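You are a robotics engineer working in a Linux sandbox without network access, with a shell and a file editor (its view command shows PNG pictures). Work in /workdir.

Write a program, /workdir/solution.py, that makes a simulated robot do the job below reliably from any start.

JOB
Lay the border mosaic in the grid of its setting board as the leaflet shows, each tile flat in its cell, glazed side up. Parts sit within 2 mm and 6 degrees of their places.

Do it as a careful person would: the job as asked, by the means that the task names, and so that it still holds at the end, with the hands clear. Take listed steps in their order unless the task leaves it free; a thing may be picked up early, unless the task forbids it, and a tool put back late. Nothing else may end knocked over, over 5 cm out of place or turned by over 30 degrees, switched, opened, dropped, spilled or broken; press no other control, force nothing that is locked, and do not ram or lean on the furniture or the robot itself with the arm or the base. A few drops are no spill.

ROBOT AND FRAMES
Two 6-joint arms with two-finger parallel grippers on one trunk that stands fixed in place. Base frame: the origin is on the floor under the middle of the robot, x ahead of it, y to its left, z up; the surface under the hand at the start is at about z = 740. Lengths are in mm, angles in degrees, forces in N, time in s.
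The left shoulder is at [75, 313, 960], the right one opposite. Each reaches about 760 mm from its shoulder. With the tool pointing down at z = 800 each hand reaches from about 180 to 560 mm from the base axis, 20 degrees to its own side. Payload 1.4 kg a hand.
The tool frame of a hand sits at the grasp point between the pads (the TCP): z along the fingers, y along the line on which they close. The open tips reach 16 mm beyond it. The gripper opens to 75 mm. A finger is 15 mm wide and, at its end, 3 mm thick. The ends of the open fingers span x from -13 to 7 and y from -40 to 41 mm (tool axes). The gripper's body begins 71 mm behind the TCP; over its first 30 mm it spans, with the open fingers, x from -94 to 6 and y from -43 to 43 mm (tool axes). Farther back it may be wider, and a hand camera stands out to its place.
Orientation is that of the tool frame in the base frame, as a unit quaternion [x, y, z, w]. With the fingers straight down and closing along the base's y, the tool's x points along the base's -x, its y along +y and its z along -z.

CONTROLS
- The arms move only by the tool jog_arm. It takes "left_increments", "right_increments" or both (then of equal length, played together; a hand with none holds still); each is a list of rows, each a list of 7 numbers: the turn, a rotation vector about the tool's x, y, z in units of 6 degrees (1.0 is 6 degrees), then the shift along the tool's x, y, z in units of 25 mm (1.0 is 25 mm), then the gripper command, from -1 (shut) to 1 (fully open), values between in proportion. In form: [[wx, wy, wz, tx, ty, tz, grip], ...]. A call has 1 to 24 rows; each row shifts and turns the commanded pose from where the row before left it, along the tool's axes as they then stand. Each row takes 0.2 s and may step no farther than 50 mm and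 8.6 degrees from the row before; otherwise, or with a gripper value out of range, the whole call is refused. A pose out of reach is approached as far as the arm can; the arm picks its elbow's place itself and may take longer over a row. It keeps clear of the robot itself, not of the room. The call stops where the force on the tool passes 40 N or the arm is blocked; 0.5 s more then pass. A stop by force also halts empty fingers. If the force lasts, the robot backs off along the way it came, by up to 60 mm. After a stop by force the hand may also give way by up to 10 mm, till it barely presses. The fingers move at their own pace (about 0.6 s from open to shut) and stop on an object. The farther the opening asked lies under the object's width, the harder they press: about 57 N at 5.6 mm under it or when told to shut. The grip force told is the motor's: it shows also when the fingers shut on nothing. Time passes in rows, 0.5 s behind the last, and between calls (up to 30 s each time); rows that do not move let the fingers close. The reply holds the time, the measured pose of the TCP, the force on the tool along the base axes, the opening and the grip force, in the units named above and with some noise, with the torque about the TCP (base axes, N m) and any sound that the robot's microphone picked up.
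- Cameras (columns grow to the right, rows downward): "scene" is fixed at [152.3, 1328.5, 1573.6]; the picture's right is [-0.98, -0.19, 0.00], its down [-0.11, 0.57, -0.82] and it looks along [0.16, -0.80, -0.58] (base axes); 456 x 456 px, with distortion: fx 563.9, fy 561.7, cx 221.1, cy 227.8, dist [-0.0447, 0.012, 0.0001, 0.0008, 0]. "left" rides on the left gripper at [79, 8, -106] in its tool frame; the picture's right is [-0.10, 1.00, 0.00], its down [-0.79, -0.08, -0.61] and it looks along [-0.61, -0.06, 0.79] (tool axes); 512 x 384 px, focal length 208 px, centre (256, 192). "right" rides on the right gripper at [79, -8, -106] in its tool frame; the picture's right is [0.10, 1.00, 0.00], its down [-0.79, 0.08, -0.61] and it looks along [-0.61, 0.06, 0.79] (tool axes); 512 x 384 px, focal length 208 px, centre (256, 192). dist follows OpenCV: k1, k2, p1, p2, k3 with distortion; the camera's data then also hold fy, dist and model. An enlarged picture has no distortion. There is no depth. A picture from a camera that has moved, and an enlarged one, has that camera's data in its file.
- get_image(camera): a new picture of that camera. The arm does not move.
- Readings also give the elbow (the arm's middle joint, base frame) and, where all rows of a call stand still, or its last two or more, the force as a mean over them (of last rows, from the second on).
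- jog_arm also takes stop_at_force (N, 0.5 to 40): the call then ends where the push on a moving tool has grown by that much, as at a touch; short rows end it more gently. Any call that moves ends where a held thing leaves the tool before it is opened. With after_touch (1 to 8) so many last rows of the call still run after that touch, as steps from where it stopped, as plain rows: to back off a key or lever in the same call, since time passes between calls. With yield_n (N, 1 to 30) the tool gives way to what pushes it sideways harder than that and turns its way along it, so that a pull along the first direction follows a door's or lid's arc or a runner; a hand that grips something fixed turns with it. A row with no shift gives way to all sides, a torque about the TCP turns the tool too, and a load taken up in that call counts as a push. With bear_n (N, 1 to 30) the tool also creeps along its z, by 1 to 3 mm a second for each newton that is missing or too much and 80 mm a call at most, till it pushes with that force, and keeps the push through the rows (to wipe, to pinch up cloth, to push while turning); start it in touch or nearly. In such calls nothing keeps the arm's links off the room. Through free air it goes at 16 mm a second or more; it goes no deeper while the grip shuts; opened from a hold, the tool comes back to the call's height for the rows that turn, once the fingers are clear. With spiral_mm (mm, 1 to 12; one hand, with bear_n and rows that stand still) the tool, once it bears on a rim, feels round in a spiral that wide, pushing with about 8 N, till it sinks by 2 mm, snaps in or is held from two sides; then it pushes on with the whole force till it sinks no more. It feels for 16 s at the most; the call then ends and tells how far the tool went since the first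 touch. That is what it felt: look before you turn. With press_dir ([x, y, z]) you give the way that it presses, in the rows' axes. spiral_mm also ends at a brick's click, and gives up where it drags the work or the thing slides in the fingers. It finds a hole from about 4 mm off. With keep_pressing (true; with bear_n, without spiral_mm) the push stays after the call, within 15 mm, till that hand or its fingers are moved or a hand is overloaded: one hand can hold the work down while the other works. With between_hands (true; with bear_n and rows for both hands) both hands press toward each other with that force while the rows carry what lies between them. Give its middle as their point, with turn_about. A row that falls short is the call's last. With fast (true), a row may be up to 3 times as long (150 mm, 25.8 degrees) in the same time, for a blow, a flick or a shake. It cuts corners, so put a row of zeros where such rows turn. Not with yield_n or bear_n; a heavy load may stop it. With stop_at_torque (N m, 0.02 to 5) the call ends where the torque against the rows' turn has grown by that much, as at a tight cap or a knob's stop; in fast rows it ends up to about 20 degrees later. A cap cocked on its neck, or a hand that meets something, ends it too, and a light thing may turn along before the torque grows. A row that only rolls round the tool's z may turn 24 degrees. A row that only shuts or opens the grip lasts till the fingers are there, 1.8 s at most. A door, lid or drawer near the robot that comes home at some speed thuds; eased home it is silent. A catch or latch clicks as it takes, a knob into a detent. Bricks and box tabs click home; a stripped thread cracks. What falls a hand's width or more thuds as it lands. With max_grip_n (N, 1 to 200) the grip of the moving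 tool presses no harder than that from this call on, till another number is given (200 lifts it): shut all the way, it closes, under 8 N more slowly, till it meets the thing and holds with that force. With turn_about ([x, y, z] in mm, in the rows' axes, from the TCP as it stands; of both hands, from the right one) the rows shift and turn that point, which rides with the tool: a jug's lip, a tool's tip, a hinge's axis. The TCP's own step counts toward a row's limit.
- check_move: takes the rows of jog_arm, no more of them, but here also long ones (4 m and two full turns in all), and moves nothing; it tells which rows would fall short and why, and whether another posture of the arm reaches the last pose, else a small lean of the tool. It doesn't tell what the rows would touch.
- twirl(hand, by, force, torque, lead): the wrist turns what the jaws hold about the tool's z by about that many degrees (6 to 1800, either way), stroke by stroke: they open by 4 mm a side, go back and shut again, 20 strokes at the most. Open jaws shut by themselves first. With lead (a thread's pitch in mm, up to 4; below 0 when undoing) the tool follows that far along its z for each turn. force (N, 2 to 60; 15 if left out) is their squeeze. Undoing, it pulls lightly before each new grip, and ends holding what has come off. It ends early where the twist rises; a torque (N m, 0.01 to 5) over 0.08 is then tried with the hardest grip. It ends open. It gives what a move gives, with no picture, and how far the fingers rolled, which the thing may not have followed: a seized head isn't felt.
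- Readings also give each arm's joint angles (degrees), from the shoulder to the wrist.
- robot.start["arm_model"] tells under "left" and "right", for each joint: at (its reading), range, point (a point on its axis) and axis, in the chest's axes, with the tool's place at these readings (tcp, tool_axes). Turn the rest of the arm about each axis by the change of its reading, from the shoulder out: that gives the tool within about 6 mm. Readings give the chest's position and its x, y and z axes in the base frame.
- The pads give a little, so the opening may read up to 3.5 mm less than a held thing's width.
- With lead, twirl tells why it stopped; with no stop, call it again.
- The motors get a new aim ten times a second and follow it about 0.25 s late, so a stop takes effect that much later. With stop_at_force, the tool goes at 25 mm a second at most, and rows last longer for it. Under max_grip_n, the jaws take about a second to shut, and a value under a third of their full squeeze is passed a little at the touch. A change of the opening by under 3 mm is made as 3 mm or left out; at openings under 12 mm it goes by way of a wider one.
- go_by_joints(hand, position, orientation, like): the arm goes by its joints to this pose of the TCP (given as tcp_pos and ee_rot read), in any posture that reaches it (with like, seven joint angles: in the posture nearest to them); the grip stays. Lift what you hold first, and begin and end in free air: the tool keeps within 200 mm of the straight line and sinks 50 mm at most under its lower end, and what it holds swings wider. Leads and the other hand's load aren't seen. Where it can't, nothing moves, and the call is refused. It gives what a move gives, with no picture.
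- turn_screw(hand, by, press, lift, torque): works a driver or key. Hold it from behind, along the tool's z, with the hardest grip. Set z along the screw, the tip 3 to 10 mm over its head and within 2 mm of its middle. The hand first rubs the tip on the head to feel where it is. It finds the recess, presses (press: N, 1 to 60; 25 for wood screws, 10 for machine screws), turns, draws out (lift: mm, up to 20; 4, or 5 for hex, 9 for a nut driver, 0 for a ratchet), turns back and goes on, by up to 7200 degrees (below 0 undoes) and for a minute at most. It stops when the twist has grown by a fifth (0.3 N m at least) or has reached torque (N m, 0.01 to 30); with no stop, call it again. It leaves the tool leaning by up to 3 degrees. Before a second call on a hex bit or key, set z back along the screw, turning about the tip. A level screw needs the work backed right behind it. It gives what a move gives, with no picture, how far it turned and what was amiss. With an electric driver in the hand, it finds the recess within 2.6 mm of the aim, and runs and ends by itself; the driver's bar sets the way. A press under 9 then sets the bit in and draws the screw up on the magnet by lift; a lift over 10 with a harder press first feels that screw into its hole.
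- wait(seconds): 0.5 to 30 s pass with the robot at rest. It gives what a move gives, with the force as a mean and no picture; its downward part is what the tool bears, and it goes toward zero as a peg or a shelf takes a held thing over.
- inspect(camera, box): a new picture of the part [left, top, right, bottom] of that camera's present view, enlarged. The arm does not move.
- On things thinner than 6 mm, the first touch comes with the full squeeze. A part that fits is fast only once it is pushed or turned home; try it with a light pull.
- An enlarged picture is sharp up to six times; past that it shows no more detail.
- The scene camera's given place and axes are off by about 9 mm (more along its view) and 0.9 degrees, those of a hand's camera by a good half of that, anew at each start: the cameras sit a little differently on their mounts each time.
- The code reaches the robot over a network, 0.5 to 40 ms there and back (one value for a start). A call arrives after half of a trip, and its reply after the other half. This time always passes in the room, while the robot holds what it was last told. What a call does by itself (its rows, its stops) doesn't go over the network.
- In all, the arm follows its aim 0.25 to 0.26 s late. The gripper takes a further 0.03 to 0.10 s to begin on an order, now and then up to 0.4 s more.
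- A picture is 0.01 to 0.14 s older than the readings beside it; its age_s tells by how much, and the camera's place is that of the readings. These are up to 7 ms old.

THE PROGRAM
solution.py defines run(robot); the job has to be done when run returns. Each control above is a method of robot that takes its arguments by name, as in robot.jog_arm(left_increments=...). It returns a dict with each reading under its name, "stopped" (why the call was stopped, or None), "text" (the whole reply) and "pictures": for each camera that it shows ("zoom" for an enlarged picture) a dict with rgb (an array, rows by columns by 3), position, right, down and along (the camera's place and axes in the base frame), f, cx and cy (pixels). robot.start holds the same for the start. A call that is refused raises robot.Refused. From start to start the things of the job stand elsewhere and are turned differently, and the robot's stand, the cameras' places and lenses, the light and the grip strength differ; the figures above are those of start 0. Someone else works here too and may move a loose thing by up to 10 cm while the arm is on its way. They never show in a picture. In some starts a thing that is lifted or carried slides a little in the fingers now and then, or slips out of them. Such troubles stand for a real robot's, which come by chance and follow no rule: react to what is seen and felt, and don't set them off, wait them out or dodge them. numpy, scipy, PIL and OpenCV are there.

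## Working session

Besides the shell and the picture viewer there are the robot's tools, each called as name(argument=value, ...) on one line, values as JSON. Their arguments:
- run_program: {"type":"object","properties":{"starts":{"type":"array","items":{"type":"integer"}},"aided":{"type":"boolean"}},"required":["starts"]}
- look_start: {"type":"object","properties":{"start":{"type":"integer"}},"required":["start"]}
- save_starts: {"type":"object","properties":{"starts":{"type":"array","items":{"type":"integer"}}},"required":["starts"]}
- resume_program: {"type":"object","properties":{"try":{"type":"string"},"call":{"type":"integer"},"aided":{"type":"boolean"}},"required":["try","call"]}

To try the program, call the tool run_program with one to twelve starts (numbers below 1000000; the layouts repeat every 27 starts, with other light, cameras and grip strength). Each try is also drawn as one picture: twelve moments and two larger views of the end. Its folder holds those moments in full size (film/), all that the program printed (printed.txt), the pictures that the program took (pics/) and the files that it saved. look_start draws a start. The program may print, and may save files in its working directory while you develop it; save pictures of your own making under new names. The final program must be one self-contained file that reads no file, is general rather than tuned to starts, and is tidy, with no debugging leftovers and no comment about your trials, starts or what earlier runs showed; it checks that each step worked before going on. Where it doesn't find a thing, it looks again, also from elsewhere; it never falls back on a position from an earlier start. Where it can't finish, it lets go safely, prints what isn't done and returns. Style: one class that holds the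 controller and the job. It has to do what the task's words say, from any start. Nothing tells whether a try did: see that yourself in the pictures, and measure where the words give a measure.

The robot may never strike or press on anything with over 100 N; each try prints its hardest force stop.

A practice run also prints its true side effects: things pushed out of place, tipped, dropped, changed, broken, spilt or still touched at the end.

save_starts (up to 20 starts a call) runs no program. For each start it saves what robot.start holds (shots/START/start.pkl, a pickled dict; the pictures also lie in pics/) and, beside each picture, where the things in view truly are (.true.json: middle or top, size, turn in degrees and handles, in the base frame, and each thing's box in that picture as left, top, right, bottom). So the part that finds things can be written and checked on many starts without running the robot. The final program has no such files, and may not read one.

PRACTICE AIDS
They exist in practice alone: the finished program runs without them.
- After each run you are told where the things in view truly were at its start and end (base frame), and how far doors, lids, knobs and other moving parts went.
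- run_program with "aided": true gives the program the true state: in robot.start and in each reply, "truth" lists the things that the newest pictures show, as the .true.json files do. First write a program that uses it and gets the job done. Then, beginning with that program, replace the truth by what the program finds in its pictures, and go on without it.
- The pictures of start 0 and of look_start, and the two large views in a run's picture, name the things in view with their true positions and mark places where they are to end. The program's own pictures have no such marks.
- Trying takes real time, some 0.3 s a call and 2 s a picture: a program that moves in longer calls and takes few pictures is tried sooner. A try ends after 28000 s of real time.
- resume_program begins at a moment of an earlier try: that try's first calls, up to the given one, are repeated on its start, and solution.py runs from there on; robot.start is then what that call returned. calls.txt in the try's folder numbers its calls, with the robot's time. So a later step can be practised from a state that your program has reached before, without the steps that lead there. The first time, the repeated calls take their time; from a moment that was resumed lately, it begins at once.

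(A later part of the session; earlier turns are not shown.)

```bash
cd /workdir && sed -n 1,480p src/d_ctrl.py
```

```text
# ------------------------------------------------------------------------------------ the job

TABLE_Z = 740.0
MAP_SIZE, MAP_STEP = 300, 5.0
GRIP_FORCE, RUB_FORCE = 30, 4


class Trouble(Exception):
    """A step didn't work out."""


class MosaicSetter:
    """Drives both arms, keeps track of the board and the tiles, and lays the mosaic."""

    def __init__(self, robot):
        self.robot = robot
        self.arms = [make_arm(robot.start, side) for side in ("left", "right")]
        self.layer = self.board = None
        self.hands, self.board_views = [], []
        self.cells = make_cells()
        self.tiles, self.lost, self.failed_picks = [], [], []
        self.bare = np.zeros((MAP_SIZE, MAP_SIZE), bool)
        self.relief = np.zeros((MAP_SIZE, MAP_SIZE))
        self.map, self.surveys, self.checked = None, 0, {}

    # -------------------------------------------------------------------------------- moving

    def take_readings(self, arm, reply):
        arm.read, arm.width = read_pose(reply, arm.side), reply[arm.side + "_width"]
        if arm.load and arm.width < arm.load.grasp.width - 6:
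            kind, arm.load = arm.load.kind, None
            self.lost.append((kind.upright, tip_of(true_tool(arm))))
            raise Trouble(f"a {kind.name} slipped out of the fingers")

    def rest(self, arm):
        """Waits till the arm has stopped swaying."""
        for _ in range(6):
            if not arm.swaying:
                return
            before = arm.read
            self.take_readings(arm, self.robot.wait(seconds=0.5))
            arm.swaying = norm(to_vector(inv(before) @ arm.read) * [1, 1, 1, 3, 3, 3]) > 0.7

    def jog(self, arm, steps, **options):
        """Plays steps that are given in the tool's frame, and tells whether the arm could follow them."""
        for first in range(0, len(steps), 24):
            reply = self.robot.jog_arm(**rows_for(arm, steps[first:first + 24]), **options)
            arm.swaying = True
            self.take_readings(arm, reply)
            if reply["stopped"]:
                self.take_readings(arm, self.robot.wait(seconds=1.5))
                raise Trouble(f"the {arm.side} hand was stopped: {reply['stopped']}")
            if "short by" in reply["text"]:
                return False
        return True

    def move(self, arm, *goals, stride=45, **options):
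        return self.jog(arm, steps_through(arm, goals, stride, 8.4), **options)

    def settle(self, arm, goal, tolerance=0.5, tries=4):
        """Nudges the tool on until the fingertips are where they should be."""
        for _ in range(tries):
            error = to_vector(inv(true_tool(arm)) @ goal)
            if norm(tip_of(goal) - tip_of(true_tool(arm))) < tolerance and norm(error[3:]) < 0.7:
                return True
            self.move(arm, true_tool(arm) @ from_vector(0.75 * error))
        return False

    def set_opening(self, arm, opening, **options):
        arm.opening = opening
        self.jog(arm, [np.eye(4)], **options)

    def route(self, arm, goal):
        """Poses that lead the tool to a goal over board and tiles, and turn it only where there is room."""
        def raised(tool):
            swing = (180 - slope(tool)) / 2 if arm.load else 0
            return shift(z=max(self.carry_z + swing - tip_of(tool)[2], 0)) @ tool

        def in_the_clear(tool):
            offset = tool[:2, 3] - arm.base[:2]
            x, y = arm.base[:2] + unit(offset) * np.clip(norm(offset), 280, 430)
            return pose(tool[:3, :3], [max(x, 290) if abs(y) < 540 else x, y, tool[2, 3]])

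        start = true_tool(arm)
        way = [start, raised(start), in_the_clear(raised(start)), in_the_clear(raised(goal)), raised(goal), goal]
        step = to_vector(inv(way[1]) @ way[4])
        if norm(step[:3]) < 80 and norm(step[3:]) < 30:
            del way[2:4]
        return [b for a, b in zip(way, way[1:]) if b is goal or abs(b - a).max() > 0.01]

    def travel(self, arm, goal):
        for _ in range(2):
            followed = self.move(arm, *self.route(arm, goal), stride=30 if arm.load else 45)
            if followed or norm(to_vector(inv(true_tool(arm)) @ goal)) < 8:
                return
        raise Trouble(f"the {arm.side} arm fell short of its goal")

    def park(self, arm):
        self.travel(arm, self.station(arm, 40, 290, 930))

    def turn_to(self, arm):
        """Gets the other arm out of this arm's way."""
        for other in self.arms:
            if other is not arm and norm(other.read[:3, 3] - self.station(other, 40, 290, 930)[:3, 3]) > 60:
                self.park(other)

    @property
    def table_z(self):
        return TABLE_Z if self.board is None else self.board[2, 3] - BOARD_THICKNESS

    @property
    def carry_z(self):
        return self.table_z + BOARD_THICKNESS + 32

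    def station(self, arm, bearing, radius, z, lean=0):
        """A pose that faces away from the arm's foot; bearings count towards the arm's own side."""
        bearing *= np.sign(arm.base[1])
        return hand_pose([*apply(turn("z", bearing), [radius, 0, 0])[:2] + arm.base[:2], z], bearing, lean)

    # -------------------------------------------------------------------------------- looking

    def snap(self, arm, points=None):
        """A picture from the hand's camera, enlarged round some points in the room if these are given."""
        self.rest(arm)
        if points is None:
            picture = self.robot.get_image(camera=arm.side)["pictures"][arm.side]
        else:
            lens = self.robot.start["pictures"][arm.side]
            size = np.array(lens["rgb"].shape[1::-1])
            whole = Record(f=lens["f"], centre=np.array([lens["cx"], lens["cy"]]))
            pixels = np.clip(project(whole, apply(inv(true_tool(arm) @ true_mount(arm)), points)), 0, size)
            half = size / 2 * np.clip((np.ptp(pixels, axis=0) / size).max(), 1 / 6, 0.9)
            middle = np.clip((pixels.min(0) + pixels.max(0)) / 2, half, size - half)
            box = np.r_[middle - half, middle + half].round().tolist()
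            picture = self.robot.inspect(camera=arm.side, box=box)["pictures"]["zoom"]
        view = Record(arm=arm, rgb=picture["rgb"].astype(np.float32), f=picture["f"], width=arm.width,
                      centre=np.array([picture["cx"], picture["cy"]]), read=camera_pose(picture) @ inv(arm.mount))
        view.eye = true_tool(arm, view.read) @ true_mount(arm)
        view.blocked = gripper_mask(view, 2 if points is None else 0.5) | silhouette(view, TRUNK_POINTS)
        return view

    def close_up(self, arm, kind, tile, margin):
        """An enlarged picture of a tile with a margin, without what reaches far behind the fingers."""
        self.rest(arm)
        points = apply(inv(true_tool(arm)) @ tile, prism(inset(kind.outline, -margin), 0, kind.height))
        return self.snap(arm, apply(true_tool(arm), np.maximum(points, [-25 - margin, -np.inf, -np.inf])))

    def calibrate(self):
        """Fits the board's pose and the errors of joints and cameras to all views of the board."""
        def misses(x):
            self.board = shift(*x[:3]) @ turn("z", x[3])
            parts = [[(x[2] - TABLE_Z - BOARD_THICKNESS) / 3]]
            for arm, errors in zip(self.arms, x[4:].reshape(2, 12)):
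                arm.errors = errors
                parts.append(errors / [1, 2, 2, 3, 3, 3, 4, 4, 4, 0.4, 0.4, 0.4])
                for point, ray in arm.finger_marks:
                    local = apply(inv(true_mount(arm)), point)
                    parts.append((local[:2] - ray * local[2]) / 0.1)
            for view, seen in self.board_views:
                tool = self.board @ inv(seen) @ inv(true_mount(view.arm))
                parts.append(to_vector(inv(true_tool(view.arm, view.read)) @ tool) / [1, 1, 0.6, 0.2, 0.2, 0.2])
            return np.concatenate(parts)

        guess = np.r_[self.board[:3, 3], heading(self.board[:, 0]), self.arms[0].errors, self.arms[1].errors]
        return misses(least_squares(misses, guess, max_nfev=15).x)

    def find_board(self):
        """Looks round with each hand until one of them has seen the whole grid."""
        for bearings, arm in product([(-15, 35), (-55, 85)], self.arms):
            self.turn_to(arm)
            for bearing in bearings:
                self.travel(arm, self.station(arm, bearing, 300, 940, 5))
                if self.close_in_on_board(self.snap(arm)):
                    return
        raise Trouble("the setting board wasn't found")

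    def close_in_on_board(self, view):
        z = TABLE_Z + BOARD_THICKNESS
        for lean in (0, 0, -15, -30, -40, 15):
            points = backproject(view, view.eye, grid_pixels(view), z)[:, :2]
            if len(points) < 150:
                return False
            middle, size, angle = cv2.minAreaRect(points.astype(np.float32))
            arm = min(self.arms, key=lambda arm: norm(arm.base[:2] - middle))
            bearing, distance = heading(middle - arm.base[:2]), norm(middle - arm.base[:2])
            yaw = bearing + (angle + 90 * (size[0] > size[1]) - bearing + 90) % 180 - 90
            goal = hand_pose([*middle, z], yaw, lean + max(distance - 350, 0) / 4) @ shift(15, 0, -165)
            if joint_room(arm, goal) < 0 or not self.clear_of_trunk(arm, goal):
                continue
            self.turn_to(arm)
            self.travel(arm, goal)
            view = self.snap(arm)
            fit = find_grid(view, view.eye, z)
            if fit:
                self.layer = arm
                self.board = level(view.eye @ fit.pose, z)
                self.board_views.append((view, fit.pose))
                self.calibrate()
                return True
        return False

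    def measure_fingers(self, arm, earlier):
        """Finds the open fingertips in the hand's camera; two pictures have to agree on them."""
        view = self.snap(arm, apply(true_tool(arm), [[0, -52, 10], [0, 52, 10]]))
        points = [np.array([5.3, side * (arm.width / 2 + 1.6), 14.7]) for side in (-1, 1)]
        pixels = [finger_apex(view, project(view, apply(inv(arm.mount), point)), 0.1 * view.f) for point in points]
        if all(pixel is not None for pixel in pixels):
            rays = (np.array(pixels) - view.centre) / view.f
            for other in earlier:
                if abs(rays - other).max() < 0.002:
                    arm.finger_marks = list(zip(points, (rays + other) / 2))
            earlier.append(rays)

    def learn_arm(self, arm, count):
        """Looks at the board in several postures, to learn how far the arm's readings are off."""
        self.turn_to(arm)
        arm.opening = FULL_OPENING
        offset = self.board[:2, 3] - arm.base[:2]
        fingers, taken = [], 0
        for yaw, lean, aside, height in [(0, 15, 0, 110), (35, 5, 0, 90), (80, 0, -40, 60), (60, 25, 40, 80),
                                         (0, 0, 60, 50), (-40, 25, -50, 80), (-80, 0, 30, 60), (0, 0, -60, 50),
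                                         (-20, 30, 0, 120), (20, 30, 0, 70)]:
            if taken >= count and arm.finger_marks:
                break
            for back in range(0, 400, 20):
                tip = self.board[:3, 3] + apply(turn("z", heading(offset)), [-back, aside, height + back / 5])
                facing = heading(offset) + yaw * max(1 - back / 400, 0)
                goal = hand_pose(tip + apply(turn("z", facing), [35 - lean, 0, 0]), facing, lean)
                if joint_room(arm, goal) > 8 and norm(tip_of(goal)[:2] - arm.base[:2]) < 480:
                    break
            if not self.can_look_from(arm, goal):
                continue
            self.travel(arm, goal)
            if not arm.finger_marks:
                self.measure_fingers(arm, fingers)
            view = self.snap(arm)
            fit = search_ribs(view, inv(view.eye) @ self.board, 10 if taken > 1 else 30)
            if fit and fit.matched > 120 and fit.share > 0.6:
                self.board_views.append((view, fit.pose))
                self.calibrate()
                taken += 1
        if taken > 1 and arm.finger_marks:
            arm.table_colour = table_colour(view.rgb, gripper_mask(view, 0))
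            self.hands.append(arm)

    # -------------------------------------------------------------------------------- the table

    def map_cells(self, points):
        return tuple(np.clip(apply(inv(self.map), points)[:, 1::-1] / MAP_STEP + 0.5, 0, MAP_SIZE - 1).astype(int).T)

    def board_pixels(self, view, margin, bottom=-BOARD_THICKNESS):
        return silhouette(view, apply(self.board, prism(round_about(inset(rectangle(*BOARD), -margin), 12), bottom, 0)))

    def known_tiles(self, but=None):
        """The kinds and poses in the room of all laid and loose tiles but one."""
        laid = [(cell.kind, self.board @ cell.tile) for cell in self.cells if cell.tile is not None and cell is not but]
        return laid + [(tile.kind, tile.pose) for tile in self.tiles if tile is not but]

    def forget(self, tile):
        self.tiles = [other for other in self.tiles if other is not tile]

    def lose(self, tile):
        """Notes that a tile has to be searched for round the place where it was."""
        self.forget(tile)
        self.lost.append((tile.kind.upright, tile.pose[:3, 3]))

    def observe(self, view):
        """Updates the loose tiles and the map of the table from a whole picture.

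        A tile's range is the distance from which it was seen; a stray, measured from close by, has none.
        """
        masks = classify(view, view.arm.table_colour)
        found = find_tiles(view, masks, self.board_pixels(view, 4), self.table_z)
        self.tiles = [tile for tile in self.tiles if share_in_view(view, tile) < 1
                      or norm(tile.pose[:3, 3] - view.eye[:3, 3]) > min(1.1 * tile.range, 400)]
        earlier, known = self.tiles[:], masks["table"].copy()
        for new in found:
            known |= cover(view, new.kind, new.pose, 6)
            rivals = [tile for tile in earlier if overlap(tile, new) > 100
                      or tile.kind is new.kind and norm(tile.pose[:2, 3] - new.pose[:2, 3]) < 25]
            if all(tile.range > 1.05 * new.range for tile in rivals):
                for rival in rivals:
                    self.forget(rival)
                self.tiles.append(new)
        self.bare |= from_above(view, known, self.map, self.bare.shape, MAP_STEP) > 0.9
        self.raise_relief()
        note("observe", view=view, found=[(t.kind.name, t.pose, t.score, t.colour) for t in found])  # debug

    def raise_relief(self):
        """Whatever hides the table behind the board is taken for a steep slope, as the leaflet is."""
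        bare = cv2.morphologyEx(self.bare.astype(np.uint8), cv2.MORPH_CLOSE, np.ones((13, 13)))
        first = MAP_SIZE // 2 + int((BOARD[1] / 2 + 15) / MAP_STEP)
        columns = np.arange(first, MAP_SIZE)
        last_bare = np.maximum.accumulate(np.where(bare[:, first:], columns, 0), axis=1)
        self.relief[:, first:] = np.where(last_bare > 0, (columns - last_bare) * MAP_STEP * 1.8, 0)
        self.relief = cv2.dilate(self.relief, np.ones((7, 3)))

    def survey(self, enough):
        """Looks over the table with both hands until enough() holds; each survey looks from other places."""
        offset = (0, -20, 10, -10)[self.surveys % 4]
        near, far = (300 + 2 * offset, 940, 0), (430, 930, 22)
        self.surveys += 1
        for arm in sorted(self.hands, key=lambda arm: norm(arm.read[:2, 3] - self.board[:2, 3])):
            for bearing, ring in [(-45, near), (-45, far), (-5, far), (-5, near), (35, near), (35, far),
                                  (75, far), (75, near), (115, near), (115, far)]:
                goal = self.station(arm, bearing + offset, *ring)
                if enough():
                    return
                if norm(apply(goal, [0, 0, 220])[:2] - self.board[:2, 3]) < 680 and self.clear_of_trunk(arm, goal):
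                    self.turn_to(arm)
                    arm.opening = FULL_OPENING
                    self.travel(arm, goal)
                    self.observe(self.snap(arm))

    def floor(self, points, margin, but=None):
        """The height of what lies under points or within margin of that."""
        floor = self.table_z + self.relief[self.map_cells(points)]
        things = [(rectangle(*BOARD), self.board, 0), (rectangle(*GRID), self.board, RIB_HEIGHT)]
        for outline, frame, height in things + [(kind.outline, at, kind.height) for kind, at in self.known_tiles(but)]:
            if norm(frame[:2, 3] - points[0, :2]) < 150 + abs(outline).max():
                over = outside(outline, frame, points) < margin
                floor[over] = np.maximum(floor[over], frame[2, 3] + height)
        return floor

    def clearance(self, points, margin, but=None):
        """The least height of points over the floor; it is far below zero where they are in the trunk."""
        if ((points > TRUNK_FROM) & (points < TRUNK_TO)).all(1).any():
            return -100
        return (points[:, 2] - self.floor(points, margin, but)).min()

    def look_from(self, arm, point, yaw, distance):
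        """Takes the open hand to a distance from a point, facing about this way; tells whether it could."""
        for lean, facing in product((0, 10, -15, 20, -30, 30, -40, 40, 50), (yaw, heading(point - arm.base))):
            goal = hand_pose(point, facing, lean) @ shift(-12, 0, -distance)
            sight = np.linspace(point + [0, 0, 30], apply(goal, arm.mount[:3, 3]), 12)
            if self.clearance(sight, 0) > -20 and self.can_look_from(arm, goal):
                self.turn_to(arm)
                arm.opening = FULL_OPENING
                self.travel(arm, goal)
                return True
        return False

    # -------------------------------------------------------------------------------- strays

    def match_near(self, view, masks, kind, near, reach, but=None):
        """The flat pose near a point in which a tile best explains what the known things don't."""
        on_board = self.board_pixels(view, 3)
        expected = masks["table"] | on_board & (masks["board"] | masks["rib"])
        for other, place in self.known_tiles(but):
            expected |= cover(view, other, place, 2) & masks[other.colour]
        expected |= on_board & ~self.board_pixels(view, -3, 0) & masks["black"]
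        evidence = np.where(masks[kind.colour], ~expected, np.where(expected, -1, 0.5)) * (view.blocked == 0)
        return match_tile(view, evidence, masks[kind.colour], kind, near, reach)

    def resting(self, kind, place):
        """The pose in which a tile comes to rest on what lies under this place."""
        points = np.concatenate([round_about(kind.outline, 24) * share for share in (0.85, 0.5, 0.2)])
        floor = self.floor(apply(place, at_height(points, 0)), 0)
        z, *slopes = linprog([1, 0, 0], -np.c_[np.ones(len(points)), points], -floor, bounds=(None, None)).x
        pitch, roll = np.degrees(np.arctan(slopes))
        return level(place, z) @ turn("y", -pitch) @ turn("x", roll)

    def match_stray(self, view, masks, kind, near, reach):
        """Like match_near, for a tile that may lie on other things, and so nearer to the camera."""
        for limit in (reach, 8, 8):
            match = self.match_near(view, masks, kind, near, limit)
            ray = apply(match.pose, [0, 0, kind.height]) - view.eye[:3, 3]
            near = match.pose[:3, 3] + ray * (self.resting(kind, match.pose)[2, 3] - near[2]) / ray[2]
        match.score -= self.relief[self.map_cells(near[None])][0] > 30
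        return match

    def identify(self, view, kind, near):
        """Which way up a tile lies near a point, and its exact pose."""
        masks, fits = classify(view, view.arm.table_colour), []
        for shape in kind.shapes:
            match = self.match_stray(view, masks, shape, near, 18)
            flips = (0,) if shape.stripe is None else (0, 180)
            for flip, prior in product(flips, (match.pose, self.resting(shape, match.pose))):
                prior = prior @ turn("z", flip)
                fit = fit_tile([view], shape, prior, errors_in_view(view, prior, 1.5, 4, 3))
                merit = fit.score + 0.5 * match.score
                if shape.stripe is not None:
                    stripe = project(view, apply(inv(view.eye) @ fit.pose, shape.stripe))
                    merit += 0.2 * sample(masks["yellow"].astype(float), stripe).mean() - 0.12
                fits.append(Record(kind=shape, pose=fit.pose, merit=merit, range=0))
                log("      hypo", shape.name, flip, float(match.score), float(fit.score), float(merit), to_vector(inv(level(prior, self.table_z)) @ fit.pose))  # debug
        return max(fits, key=lambda fit: fit.merit)

    def search(self, kind, point):
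        """Finds a tile that has fallen or tumbled round a point; if it is nearly in a cell, it stays there."""
        for x, y in ((0, 0), (75, 75), (-75, -75), (75, -75), (-75, 75)):
            spot = np.array([point[0] + x, point[1] + y, self.table_z])
            near_board = outside(rectangle(*BOARD), self.board, spot) < 120
            arm = self.layer if near_board else self.nearest_hand(spot)
            if not self.look_from(arm, spot, heading(spot - arm.base), 140):
                continue
            view = self.snap(arm)
            masks = classify(view, arm.table_colour)
            match = max((self.match_stray(view, masks, shape, spot + [0, 0, rise], 120) for shape, rise
                         in product(kind.shapes, (0, 29) if near_board else (0,))), key=lambda match: match.score)
            note("search", view=view, kind=kind, spot=spot, shape=match.kind, pose=match.pose, **STATE(self))  # debug
            log("SEARCH", kind.name, spot, match.kind.name, to_vector(match.pose)[[0, 1, 2, 5]], float(match.score))  # debug
            top = apply(match.pose, [0, 0, match.kind.height])
            if match.score < 0.45 or not self.look_from(arm, top, heading(top - arm.base) + 0.4 * x, 35):
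                continue
            view = self.snap(arm, apply(match.pose, prism(inset(match.kind.outline, -22), 0, 10)))
            tile = self.identify(view, kind, match.pose[:3, 3])
            note("identify", view=view, kind=kind, near=match.pose[:3, 3], shape=tile.kind, pose=tile.pose, **STATE(self))  # debug
            log("FOUND", tile.kind.name, tile.pose[:3, 3], heading(tile.pose[:, 0]), float(slope(tile.pose)), float(tile.merit))  # debug
            if tile.merit > 0.65:
                return self.take_in(tile)
        raise Trouble(f"a {kind.name} has gone missing")

    def take_in(self, tile):
        place = inv(self.board) @ tile.pose
        for cell in self.cells:
            if cell.kind is tile.kind and cell.tile is None:
                if overhang(cell.kind, inv(nearest_turn(cell.kind, cell.pose, place)) @ place) < 6:
                    cell.tile = place
                    return
        if slope(tile.pose) < 4:
            tile.pose = level(tile.pose, tile.pose[2, 3])
        self.tiles.append(tile)

    # -------------------------------------------------------------------------------- planning

    def nearest_hand(self, point):
        return min(self.hands, key=lambda arm: norm(point - arm.base))

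    def clear_of_trunk(self, arm, tool):
        """Whether the arm can come to a pose without meeting the robot's body; near it, the robot is asked."""
        x, y, _ = apply(tool, arm.wrist)
        if x > 285 or abs(y) > 580:
            return True
        key = (arm.side, *tool.round(2).ravel())
        if key not in self.checked and (x > 185 or abs(y) > 460 or tool[2, 3] > 850):
            deeper = shift(-3, 0, -3) @ tool
            reply = self.robot.check_move(**rows_for(arm, steps_through(arm, self.route(arm, deeper), 150, 30)[:24]))
            self.checked[key] = "body" not in reply["text"]
        return self.checked.get(key, False)

    def reaches(self, arm, tool):
        """Whether the arm's joints let it work in this pose and come to it from above."""
        return joint_room(arm, tool) > 5 and joint_room(arm, shift(z=self.carry_z - tip_of(tool)[2]) @ tool) > 2

    def can_look_from(self, arm, tool):
        return (joint_room(arm, tool) > 4 and self.clearance(apply(tool, gripper_points(FULL_OPENING)), 5) > 5
                and self.clear_of_trunk(arm, tool))

    def posture_at(self, arm, tip, yaws):
        """The most upright pose, facing one of these ways, in which the hand can have its fingertips at a point."""
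        options = (hand_pose(tip, yaw, lean) for lean, yaw in product((0, 15, -15, 30, -30, -40), yaws))
        return next((tool for tool in options if self.can_look_from(arm, tool)), None)

    def opening_for(self, place, grasp, tile):
        """How far the fingers have room to open round a tile, if at all; a stray's place is known more closely."""
        tool = place @ grasp.pose
        if self.clearance(apply(tool, grasp.opened), 4, tile) > 2:
            return grasp.opening
        return grasp.width + 7 if not tile.range and self.clearance(apply(tool, grasp.loosened), 1.5, tile) > 0 else 0

    def can_pick(self, arm, place, grasp, tile):
        tool = place @ grasp.pose
        return self.reaches(arm, tool) and self.opening_for(place, grasp, tile) and self.clear_of_trunk(arm, tool)

    def ways_to_lay(self, kind):
        """For each grasp, the free cells in which the fingers have room to let go of the tile."""
        ways = []
        for grasp, cell, angle in product(GRASPS[kind.name], self.cells, kind.turns):
            x, y = (self.board @ cell.pose)[:2, 3]
            awkward = x < 200 or norm([x, y] - self.layer.base[:2]) > 480
            if cell.kind is kind and cell.tile is None and (abs(grasp.lean) <= 20 or awkward):
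                target = cell.pose @ turn("z", angle)
                tool = self.board @ target @ grasp.pose
                if self.reaches(self.layer, tool) and self.clearance(apply(tool, grasp.loosened), 1.5) > -6:
                    ways.append(Record(grasp=grasp, cell=cell, target=target, tool=tool))
        return ways

    def best_way(self, place, tile, ways):
```

```bash
cd /workdir && sed -n 480,969p src/d_ctrl.py
```

```text
    def best_way(self, place, tile, ways):
        """The best of these ways for a tile that lies at this place."""
        if tile.kind is tile.kind.upright and norm(place[:2, 3] - self.layer.base[:2]) < 620:
            for _, group in groupby(ways, key=lambda way: id(way.grasp)):
                group = list(group)
                if self.can_pick(self.layer, place, group[0].grasp, tile):
                    for way in group:
                        if self.clear_of_trunk(self.layer, way.tool):
                            return way
        return None

    def room(self, points, but):
        """How far points on the table are from its edges, from the board and from all loose tiles but one."""
        bare = cv2.morphologyEx(self.bare.astype(np.uint8), cv2.MORPH_CLOSE, np.ones((3, 3)))
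        gap = np.minimum(cv2.distanceTransform(bare, cv2.DIST_L2, 5)[self.map_cells(points)] * MAP_STEP - 8,
                         outside(rectangle(*BOARD), self.board, points) - 8)
        for other in self.tiles:
            if other is not but:
                gap = np.minimum(gap, outside(other.kind.outline, other.pose, points))
        return gap

    def free_places(self, tile):
        """Poses on the bare table with room for this tile and the fingers, and well within the layer's reach."""
        steps = np.arange(0, MAP_SIZE * MAP_STEP, 20)
        spots = apply(self.map, at_height(np.array(list(product(steps, steps))), 0))
        distance = norm(spots[:, :2] - self.layer.base[:2], axis=1)
        effort = norm(spots - tile.pose[:3, 3], axis=1) + np.maximum(distance - 430, 0) * 2
        good = (self.room(spots, tile) > min(tile.kind.radius, 45) + 15) & (distance > 220) & (distance < 490)
        good &= (spots[:, 0] > 260) | (abs(spots[:, 1]) > 540)
        for spot, angle in product(spots[good][np.argsort(effort[good])][:80:2], sorted(range(-150, 181, 30), key=abs)):
            place = shift(*spot) @ turn("z", heading(tile.pose[:, 0]) + angle)
            if self.room(apply(place, tile.kind.rim), tile).min() > 15:
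                yield place

    def plan_ferry(self, tile, ways):
        """An arm, a grasp and a place to put a tile down at, from where it can be laid."""
        picks = [(arm, grasp) for grasp, arm in product(GRASPS[tile.kind.name], self.hands)
                 if self.can_pick(arm, tile.pose, grasp, tile)]
        places = list(self.free_places(tile)) if picks else []
        plain = [way for way in ways if way.grasp.cost < ways[0].grasp.cost + 1]
        for choice in (plain, ways):
            for place in places:
                pick = next(((arm, grasp) for arm, grasp in picks[:6] if self.can_pick(arm, place, grasp, tile)), None)
                if pick and all(self.best_way(place @ turn("z", error), tile, choice) for error in (-8, 8)):
                    return *pick, place
        return None

    def plan_roll(self, tile):
        """An arm, a grasp and a pose in which to put down a tile that isn't upright, so that it tips over."""
        grasps = sorted(GRASPS[tile.kind.name], key=lambda grasp: grasp.cost - 3 * grasp.height)
        places = [place @ tile.kind.tipped for place in self.free_places(tile)
                  if self.room(apply(place @ shift(y=-tile.kind.height), tile.kind.rim), tile).min() > 15]
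        for grasp, arm in product(grasps, self.hands):
            points = apply(tile.kind.tipped @ grasp.pose, grasp.loosened)
            if points[:, 2].min() > -3 and self.can_pick(arm, tile.pose, grasp, tile):
                for place in places:
                    tool = place @ grasp.pose
                    if (self.reaches(arm, tool) and self.clearance(apply(tool, grasp.loosened), 8, tile) > -3
                            and self.clear_of_trunk(arm, tool)):
                        return arm, grasp, place
        return None

    def plan_drag(self, tile):
        """An arm, a pose with its fingertips on a tile, and a stroke that draws it into reach and into the clear."""
        point = apply(tile.pose, [0, 0, tile.kind.height])
        arm = self.nearest_hand(point)

        def cost(stroke):
            path = apply(tile.pose, tile.kind.rim) + np.linspace(0.2, 1, 9)[:, None, None] * stroke
            gaps = self.room(path.reshape(-1, 3), tile).reshape(9, -1).min(1)
            rolling = abs(stroke @ tile.pose[:3, 1]) if tile.kind is PENCIL else 0
            return (max(abs(norm((point + stroke - arm.base)[:2]) - 370) - 90, 0) + 0.2 * (norm(stroke) + rolling)
                    + 2 * np.maximum(3 - gaps, 0).sum() + 2 * max(20 - gaps[-1], 0))

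        strokes = sorted((apply(turn("z", angle), [length, 0, 0]) for angle, length
                          in product(range(0, 360, 15), (40, 75, 110, 150))), key=cost)
        points = gripper_points(0)
        for stroke, lean, roll in product(strokes[:20], (0, 20, -20, 35, -35, 45, -45, 50, 55, 60), (90, -90)):
            tool = hand_pose(point, heading(point - arm.base), lean) @ turn("z", roll)
            path = [shift(*share * stroke) @ tool for share in np.linspace(0, 1, 5)]
            if all(self.reaches(arm, step) and self.clearance(apply(step, points), 3, tile) > 2
                   for step in path) and all(self.clear_of_trunk(arm, step) for step in path[::2]):
                return arm, tool, stroke
        raise Trouble(f"a {tile.kind.name} is out of reach")

    # -------------------------------------------------------------------------------- handling

    def approach(self, arm, tile, hover):
        """Brings the tool to a pose that is given in a loose tile's frame, and finds the tile's exact place."""
        self.turn_to(arm)
        for _ in range(4):
            self.travel(arm, tile.pose @ hover)
            view = self.close_up(arm, tile.kind, tile.pose, 18)
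            match = self.match_near(view, classify(view, arm.table_colour), tile.kind, tile.pose[:3, 3], 18, tile)
            log("   match", match.pose[:2, 3] - tile.pose[:2, 3], float(match.score), float(match.colour))  # debug
            note("match", view=view, kind=tile.kind, pose=match.pose)  # debug
            if match.score < (0.5 if tile.range else 0.35):
                break
            tilt = inv(level(tile.pose, tile.pose[2, 3])) @ tile.pose
            tile.pose = nearest_turn(match.kind, match.pose, tile.pose) @ tilt
            if norm(tip_of(tile.pose @ hover)[:2] - tip_of(true_tool(arm))[:2]) < 7:
                return
        self.lose(tile)
        raise Trouble(f"the {tile.kind.name} isn't where it was")

    def locate(self, arm, tile):
        """Measures a loose tile's pose from close by."""
        view, flat = self.close_up(arm, tile.kind, tile.pose, 6), slope(tile.pose) < 1
        fit = fit_tile([view], tile.kind, tile.pose, errors_in_view(view, tile.pose, 1.2, 2.5, 0.3 if flat else 2))
        note("locate", view=view, kind=tile.kind, prior=tile.pose, fit=fit.pose, table=self.table_z)  # debug
        log("   locate", to_vector(inv(tile.pose) @ fit.pose), fit.score)  # debug
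        if fit.score < 0.25:
            self.lose(tile)
            raise Trouble(f"the {tile.kind.name} doesn't lie as it should")
        tile.pose = level(fit.pose, fit.pose[2, 3]) if flat else fit.pose

    def pick(self, arm, tile, grasp):
        """Takes a loose tile by its sides."""
        above = shift(z=tile.kind.height + 9 - grasp.height) @ grasp.pose
        self.failed_picks.append(tile.pose[:3, 3])
        arm.opening = opening = self.opening_for(tile.pose, grasp, tile)
        self.approach(arm, tile, above)
        self.locate(arm, tile)
        goal = tile.pose @ grasp.pose
        if opening < grasp.opening:
            self.settle(arm, tile.pose @ shift(z=-5) @ above, 0.8)
        else:
            self.move(arm, tile.pose @ above, stride=8)
        self.move(arm, goal, stride=8)
        self.settle(arm, goal, 0.8)
        if norm(tip_of(goal) - tip_of(true_tool(arm))) < 2.5:
            self.set_opening(arm, 0, max_grip_n=GRIP_FORCE)
        log("   gripped", arm.width, "of", float(grasp.width), to_vector(inv(goal) @ true_tool(arm)))  # debug
        if not -2.2 < arm.width - grasp.width < 0.4:
            self.lose(tile)
            self.let_go(arm, opening)
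            raise Trouble(f"the {tile.kind.name} wasn't gripped by its sides")
        self.failed_picks.pop()
        self.forget(tile)
        held = shift(*apply(inv(true_tool(arm)), goal[:3, 3]) * [1, 0, 1]) @ inv(grasp.pose)
        arm.load = Record(kind=tile.kind, grasp=grasp, origin=tile.pose, gripped=held, pose=held)

    def let_go(self, arm, opening, back=0):
        arm.load = None
        self.set_opening(arm, opening)
        tool = true_tool(arm)
        drawn = shift(*-back * tool[:2, 2]) @ tool
        self.move(arm, *[drawn] * (back > 0), shift(z=20) @ drawn, stride=10)

    def bear_down(self, arm, steps):
        self.jog(arm, steps, bear_n=RUB_FORCE, press_dir=(-true_tool(arm)[2, :3]).tolist(), keep_pressing=True)

    def touch_down(self, arm):
        """Lowers the tool till it rests on something."""
        for _ in range(4):
            before = arm.read[2, 3]
            self.bear_down(arm, [np.eye(4)] * 8)
            log("   touch", tip_of(true_tool(arm)), SPY.last[arm.side + "_contact_force"])  # debug
            if before - arm.read[2, 3] < 0.5:
                return

    def put_down(self, arm, place):
        """Sets the held tile down; one that is tilted falls flat as the fingers draw back from under it."""
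        load, tilted = arm.load, slope(place) > 1
        self.travel(arm, shift(z=14) @ place @ load.grasp.pose)
        self.move(arm, shift(z=5) @ place @ load.grasp.pose, stride=5)
        self.touch_down(arm)
        tile = Record(kind=load.kind, pose=place, range=np.inf)
        if tilted or load.kind is not load.kind.upright or place[2, 3] > self.table_z + 10:
            self.lose(tile)
        else:
            self.tiles.append(tile)
        self.let_go(arm, min(load.grasp.width + (6 if tilted else 10), FULL_OPENING), 30 * tilted)

    def rub(self, arm, stroke, stride):
        """Sets the shut fingertips down on what lies just under them and draws it along."""
        self.touch_down(arm)
        goal = tip_of(true_tool(arm)) + stroke
        for _ in range(5):
            left = (goal - tip_of(true_tool(arm))) * [1, 1, 0]
            if left @ unit(stroke) < 0.5 * stride:
                break
            steps = steps_through(arm, [shift(*left + 2 * unit(left)) @ true_tool(arm)], stride, 8)
            self.bear_down(arm, [np.eye(4)] * 2 + steps)
            log("   rub to", tip_of(true_tool(arm)), SPY.last[arm.side + "_contact_force"])  # debug
        self.move(arm, shift(z=20) @ true_tool(arm), stride=10)

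    def drag(self, tile):
        """Draws a tile that can't be gripped over the table."""
        self.failed_picks.append(tile.pose[:3, 3])
        arm, tool, stroke = self.plan_drag(tile)
        log("DRAG", arm.side, 180 - slope(tool), stroke)  # debug
        touch = inv(tile.pose) @ tool
        arm.opening = 40
        self.approach(arm, tile, shift(z=30) @ touch)
        self.set_opening(arm, 0)
        self.move(arm, shift(z=6) @ tile.pose @ touch, stride=10)
        tile.pose = shift(*stroke) @ tile.pose
        if tile.range:
            tile.range = np.inf
        else:
            self.lose(tile)
        self.rub(arm, stroke, 6)

    # -------------------------------------------------------------------------------- laying

    def neighbours(self, cell):
        return [(other.kind, other.tile) for other in self.cells if other.tile is not None and other is not cell]

    def register(self, cell, tile):
        """Where the board is as the hand's camera sees it round a cell; tile is its tile's pose in the room."""
        def visible(points, directions, tiles):
            clear = sample(view.blocked, project(view, apply(seen, points))) == 0
            for (kind, place), side in product(tiles + [(cell.kind, inv(self.board) @ tile)], (-0.8, 0.8)):
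                clear &= ~hidden_by(kind, place, inv(seen)[:3, 3], points + side * np.cross(directions, [0, 0, 1]))
            return clear

        arm, laid = self.layer, self.neighbours(cell)
        round_fingers = level(true_tool(arm), self.board[2, 3]) @ shift(25)
        view = self.snap(arm, apply(round_fingers, at_height(rectangle(130, 130), 0)))
        seen = inv(view.eye) @ self.board
        rings = [apply(place, kind.rings[3]) for kind, place in laid if kind.colour != "black"]
        rims = np.array(short_pieces([edge for ring in rings for edge in zip(ring, np.roll(ring, -1, 0))])[:2])
        rims = rims[:, visible(*rims, [(kind, place) for kind, place in laid if kind is PENCIL])]
        ribs = visible(RIB_POINTS + [0, 0, 1], RIB_DIRECTIONS, laid)
        fit = fit_board(view, seen, [2, 2, 1.5, 0.35, 0.35, 0.5], (4, 3, 2, 1, 1), ribs, cell.pose[:3, 3], rims)
        note("register", view=view, kind=cell.kind, tile=tile, board=self.board, ribs=fit and fit.pose, cell=cell.pose, visible=ribs, laid=[(k.name, t) for k, t in laid])  # debug
        if not fit or fit.matched < 15:
            raise Trouble("the ribs of the grid weren't seen")
        log("   ribs", fit.matched, float(fit.share), to_vector(inv(seen @ cell.pose) @ fit.pose @ cell.pose))  # debug
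        return view.eye @ fit.pose

    def measure_load(self, arm):
        """Finds how the tile sits in the fingers; the pads leave it free to slide and to pitch."""
        def fit_within(slide):
            spread = likely_errors(load.gripped, np.eye(4), [slide, 0.4, slide, 1.0, 2 * slide, 0.8])
            return fit_tile([view], load.kind, load.gripped, spread)

        load = arm.load
        view = self.close_up(arm, load.kind, true_tool(arm) @ load.pose, 6)
        view.eye = true_mount(arm)
        fit = fit_within(0.8)
        for slide in (2, 5):
            wider = fit_within(slide) if fit.score < 0.55 else fit
            if wider.score > fit.score + 0.06:
                fit, load.gripped = wider, wider.pose
        note("load", view=view, kind=load.kind, prior=load.pose, spread=None, fit=fit.pose, score=fit.score)  # debug
        log("   load", to_vector(fit.pose @ inv(load.pose) @ shift(*load.pose[:3, 3]))[:3] - load.pose[:3, 3], to_vector(fit.pose @ inv(load.pose))[3:], fit.score, load.gripped is fit.pose)  # debug
        if fit.score < 0.35:
            raise Trouble(f"the {load.kind.name} sits askew in the fingers")
        load.pose = fit.pose

    def misalignment(self, way, board, height=None):
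        """How far the held tile is beside its cell, and how far under the height from which it is let go."""
        arm, kind = self.layer, way.cell.kind
        tile = inv(board @ way.target) @ true_tool(arm) @ arm.load.pose
        centred = self.board @ way.target @ shift(z=tile[2, 3]) @ inv(level(tile, tile[2, 3])) @ tile
        fingers = self.clearance(apply(centred @ inv(arm.load.pose), way.grasp.loosened), 1.2, way.cell)
        lowest = apply(tile, kind.rings[0])[:, 2].min()
        rise = max(RIB_HEIGHT + 1.3 - lowest, 1.3 - fingers) if height is None else height - lowest
        return Record(tile=tile, aside=overhang(kind, tile), rise=rise)

    def line_up(self, way, board, tolerance, tries, height=None):
        """Nudges the held tile until it is level over its cell, and as low as ribs and neighbours allow."""
        arm = self.layer
        for attempt in range(tries):
            off = self.misalignment(way, board, height)
            if off.aside < tolerance and -1.5 < off.rise < 0.6 and slope(off.tile) * way.cell.kind.radius < 60:
                break
            tool, gain = true_tool(arm), 1.0 if abs(off.rise) > 2 else 0.65
            goal = board @ way.target @ shift(z=off.tile[2, 3] + off.rise) @ inv(arm.load.pose)
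            self.move(arm, tool @ from_vector(gain * to_vector(inv(tool) @ goal)), stride=5)
        log("      line up", attempt, to_vector(off.tile), float(off.aside), float(off.rise))  # debug

    def lay(self, tile, way):
        """Takes a tile to its cell and lets it go just over the ribs."""
        arm, cell = self.layer, way.cell
        self.pick(arm, tile, way.grasp)
        self.travel(arm, self.board @ way.target @ shift(z=20) @ inv(arm.load.pose))
        self.measure_load(arm)
        board = self.register(cell, true_tool(arm) @ arm.load.pose)
        self.line_up(way, board, 0.9, 3, 16)
        for attempt in range(12):
            self.line_up(way, board, 0.4, 6)
            board = self.register(cell, true_tool(arm) @ arm.load.pose)
            if self.ready(way, board, attempt) or attempt % 3 == 2:
                self.measure_load(arm)
                if self.ready(way, board, attempt):
                    break
        else:
            raise Trouble(f"the {cell.kind.name} couldn't be lined up with its cell")
        log("   RELEASE", attempt, to_vector(self.misalignment(way, board).tile))  # debug
        cell.tile = way.target
        self.let_go(arm, way.grasp.width + 6)

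    def ready(self, way, board, attempt):
        off = self.misalignment(way, board)
        return off.aside < 0.6 + 0.05 * attempt and -2 < off.rise < 1

    def view_cell(self, cell):
        """Enlarged pictures of a cell from two sides, with the camera's poses in the board's frame."""
        arm, views = self.layer, []
        point = apply(self.board @ cell.pose, [0, 0, 28])
        yaw = heading(-true_tool(arm)[:, 0])
        for turns in ((0, 45, -45, 90, -90, 180), (90, -90, 70, -70, 110, -110, 50, -50, 30, -30)):
            goal = self.posture_at(arm, point, yaw + np.array(turns))
            if goal is not None:
                arm.opening, yaw = FULL_OPENING, heading(-goal[:, 0])
                self.travel(arm, goal)
                cell.board = self.register(cell, self.board @ cell.tile)
                views.append(self.close_up(arm, cell.kind, cell.board @ cell.tile, 9))
                views[-1].eye = inv(cell.board) @ views[-1].eye
        if not views:
            raise Trouble(f"the cell of a {cell.kind.name} can't be seen")
        return views

    def examine(self, cell):
        """Measures how the tile at a cell lies, and whether it is down in its cell."""
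        def best_of(priors):
            return max((fit_tile(views, cell.kind, prior, np.diag(spread), self.neighbours(cell), RIB_HEIGHT)
                        for prior, spread in priors), key=lambda fit: fit.score)

        views, target = self.view_cell(cell), nearest_turn(cell.kind, cell.pose, cell.tile)
        wide = [2.5, 2.5, 2, 4, 4, 4]
        fit = best_of([(target, [0.4, 0.4, 0.6, 0.6, 0.6, 0.8]), (target @ shift(z=1.5), [1.2, 1.2, 1.5, 3, 3, 2]),
                       (cell.tile, wide)])
        if fit.score < 0.42:
            fit = best_of([(fit.pose, wide)] + [(cell.tile @ shift(x, y, z), wide) for x, y, z
                                                in product((-10, -5, 0, 5, 10), (-10, -5, 0, 5, 10), (3, 9))])
        note("examine", views=views, kind=cell.kind, prior=cell.tile, fit=fit.pose, cell=cell.pose, laid=[(k.name, t) for k, t in self.neighbours(cell)])  # debug
        log("LAID", cell.kind.name, to_vector(inv(target) @ fit.pose), apply(fit.pose, cell.kind.rings[0])[:, 2], fit.score)  # debug
        if fit.score < 0.36:
            cell.tile = None
            self.lost.append((cell.kind, apply(self.board, cell.pose[:3, 3])))
            raise Trouble(f"the {cell.kind.name} isn't at its cell")
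        off = inv(target) @ fit.pose
        cell.seated = apply(off, cell.kind.foot)[:, 2].max() < 1.6 and overhang(cell.kind, off) < 1.6
        cell.tile = target @ shift(*0.8 * np.clip(off[:2, 3], -0.5, 0.5), -SETTLING) if cell.seated else fit.pose

    def seat(self, cell):
        """Rubs a tile that has come to rest on a rib towards its cell."""
        arm, foot = self.layer, cell.kind.foot
        errors = (apply(nearest_turn(cell.kind, cell.pose, cell.tile), foot) - apply(cell.tile, foot)) * [1, 1, 0]
        weights = norm(errors, axis=1) ** 4
        spot, stroke = 0.6 * weights @ foot / weights.sum(), weights @ errors / weights.sum()
        point = apply(cell.board @ cell.tile, spot + [0, 0, cell.kind.height])
        yaws = heading(-true_tool(arm)[:, 0]) + np.array([0, 45, -45, 90, -90, 180])
        goal = self.posture_at(arm, point + [0, 0, 20], yaws)
        if goal is None:
            raise Trouble(f"the {cell.kind.name} can't be reached at its cell")
        arm.opening = 0
        self.travel(arm, shift(z=-16) @ goal)
        log("   SEAT", spot, stroke)  # debug
        self.rub(arm, cell.board[:3, :3] @ (stroke + unit(stroke)), 1.0)

    # -------------------------------------------------------------------------------- the whole

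    def loose(self, kind):
        return [tile for tile in self.tiles if tile.kind.upright is kind]

    def failures(self, tile):
        return sum(norm(tile.pose[:3, 3] - place) < 20 for place in self.failed_picks)

    def choose_tile(self, kind, ways):
        """The loose tile of this kind that is easiest to lay, as a fresh look shows it; strays come first."""
        def effort(tile):
            way = self.best_way(tile.pose, tile, ways)
            distance = norm(tile.pose[:3, 3] - self.nearest_hand(tile.pose[:3, 3]).base)
            return (way.grasp.cost if way else 30) + distance / 200 + 10 * self.failures(tile) - 60 * (not tile.range)

        if not self.loose(kind):
            self.survey(lambda: self.loose(kind))
        if not self.loose(kind):
            self.lost += [(kind, apply(self.board, [x, 0, 0])) for x in (-80, 80)]
            raise Trouble(f"no {kind.name} was found")
        tile = min(self.loose(kind), key=effort)
        way, point = self.best_way(tile.pose, tile, ways), tile.pose[:3, 3]
        arm = self.layer if way else self.nearest_hand(point)
        yaw = heading(-(tile.pose @ way.grasp.pose)[:, 0] if way else point - arm.base)
        if not tile.range or not self.look_from(arm, point, yaw, 120):
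            return tile
        self.observe(self.snap(arm))
        near = [other for other in self.loose(kind) if norm(other.pose[:3, 3] - point) < 130]
        if not near:
            self.lose(tile)
            raise Trouble(f"the {kind.name} isn't where it was")
        return min(near, key=lambda other: norm(other.pose[:3, 3] - point))

    def fetch(self, kind):
        """Lays a tile of this kind, or else brings one nearer to where it can be laid from."""
        ways = self.ways_to_lay(kind)
        if not ways:
            raise Trouble(f"no free cell for a {kind.name} can be reached")
        tile = self.choose_tile(kind, ways)
        if self.failures(tile) % 3 == 2:
            return self.drag(tile)
        way = self.best_way(tile.pose, tile, ways)
        log("TILE", tile.kind.name, to_vector(tile.pose)[[0, 1, 2, 5]], way and (way.grasp.height, way.grasp.lean, round(way.grasp.width)))  # debug
        if way:
            return self.lay(tile, way)
        plan = self.plan_ferry(tile, ways) if tile.kind is kind else self.plan_roll(tile)
        if not plan:
            return self.drag(tile)
        arm, grasp, place = plan
        log("FERRY", arm.side, grasp.lean, grasp.height, grasp.width, to_vector(place))  # debug
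        self.pick(arm, tile, grasp)
        self.put_down(arm, place)

    def finish_cell(self, cell):
        """Sees whether a tile is down in its cell; if not, it is rubbed in or, failing that, laid anew."""
        self.turn_to(self.layer)
        self.examine(cell)
        if cell.seated:
            return
        cell.rubs += 1
        if cell.rubs % 4:
            return self.seat(cell)
        self.tiles.append(Record(kind=cell.kind, pose=cell.board @ cell.tile, range=0))
        cell.tile = None

    def advance(self, kind):
        """Does the next thing that brings the cells of this kind nearer to being done."""
        self.checked = {}
        self.put_back()
        unseated = [cell for cell in self.cells if cell.tile is not None and not cell.seated]
        if self.lost:
            self.search(*self.lost.pop())
        elif unseated:
            self.finish_cell(unseated[0])
        else:
            self.fetch(kind)

    def put_back(self):
        for arm in self.arms:
            if arm.load:
                self.put_down(arm, arm.load.origin)

    def prepare(self):
        self.find_board()
        away = heading(self.board[:, 1] * np.sign(self.board[:2, 1] @ (self.board[:2, 3] - self.layer.base[:2])))
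        self.map = shift(*self.board[:2, 3], self.table_z) @ turn("z", away) @ shift(*[-MAP_SIZE * MAP_STEP / 2] * 2)
        self.learn_arm(self.layer, 8)
        if not self.hands:
            raise Trouble(f"the {self.layer.side} hand's camera couldn't be calibrated")
        self.learn_arm(next(arm for arm in self.arms if arm is not self.layer), 4)
        log("calibrated", self.arms[0].errors, self.arms[1].errors, to_vector(self.board))  # debug
        self.survey(lambda: all(len(self.loose(kind)) >= len(places) for kind, places in STEPS))
        log("survey", [len(self.loose(kind)) for kind in KINDS])  # debug
        note("map", bare=self.bare.copy(), relief=self.relief.copy(), map=self.map, board=self.board, tiles=[(t.kind.name, t.pose) for t in self.tiles], errors=[a.errors for a in self.arms])  # debug

    def lay_all(self):
        """Works through the leaflet's steps in their order."""
        for kind in KINDS:
            cells = [cell for cell in self.cells if cell.kind is kind]
            rounds = 20 + 8 * len(cells)
            while not all(cell.seated for cell in cells):
                if not rounds:
                    raise Trouble(f"not every {kind.name} could be laid")
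                rounds -= 1
                with suppress(Trouble, self.robot.Refused):
                    self.advance(kind)

    def look_over(self):
        """Looks at both halves of the mosaic; a cell that doesn't show its tile's colour is in doubt again."""
        for x in (-70, 70):
            point = apply(self.board, [x, 0, 10])
            if self.look_from(self.layer, point, heading(point - self.layer.base), 80):
                view = self.snap(self.layer)
                masks = classify(view, self.layer.table_colour)
                for cell in self.cells:
                    face = silhouette(view, apply(self.board @ cell.tile, cell.kind.rings[-1])) & (view.blocked == 0)
                    if cell.pose[0, 3] * x > 0 and masks[cell.kind.colour][face].sum() < 0.25 * face.sum():
                        log("DOUBT", cell.kind.name, masks[cell.kind.colour][face].mean())  # debug
                        cell.seated = False

    def run(self):
        try:
            self.prepare()
            self.lay_all()
            self.look_over()
            self.lay_all()
            print("The mosaic is laid: every tile was seen to be down in its cell.")
        except (Trouble, self.robot.Refused) as trouble:
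            missing = [cell.kind.name for cell in self.cells if not cell.seated]
            print(f"Not done, as {trouble}. Still to be laid: {', '.join(missing)}.")
        for arm in self.arms * 2:
            with suppress(Trouble, self.robot.Refused):
                self.put_back()
                self.park(arm)
```

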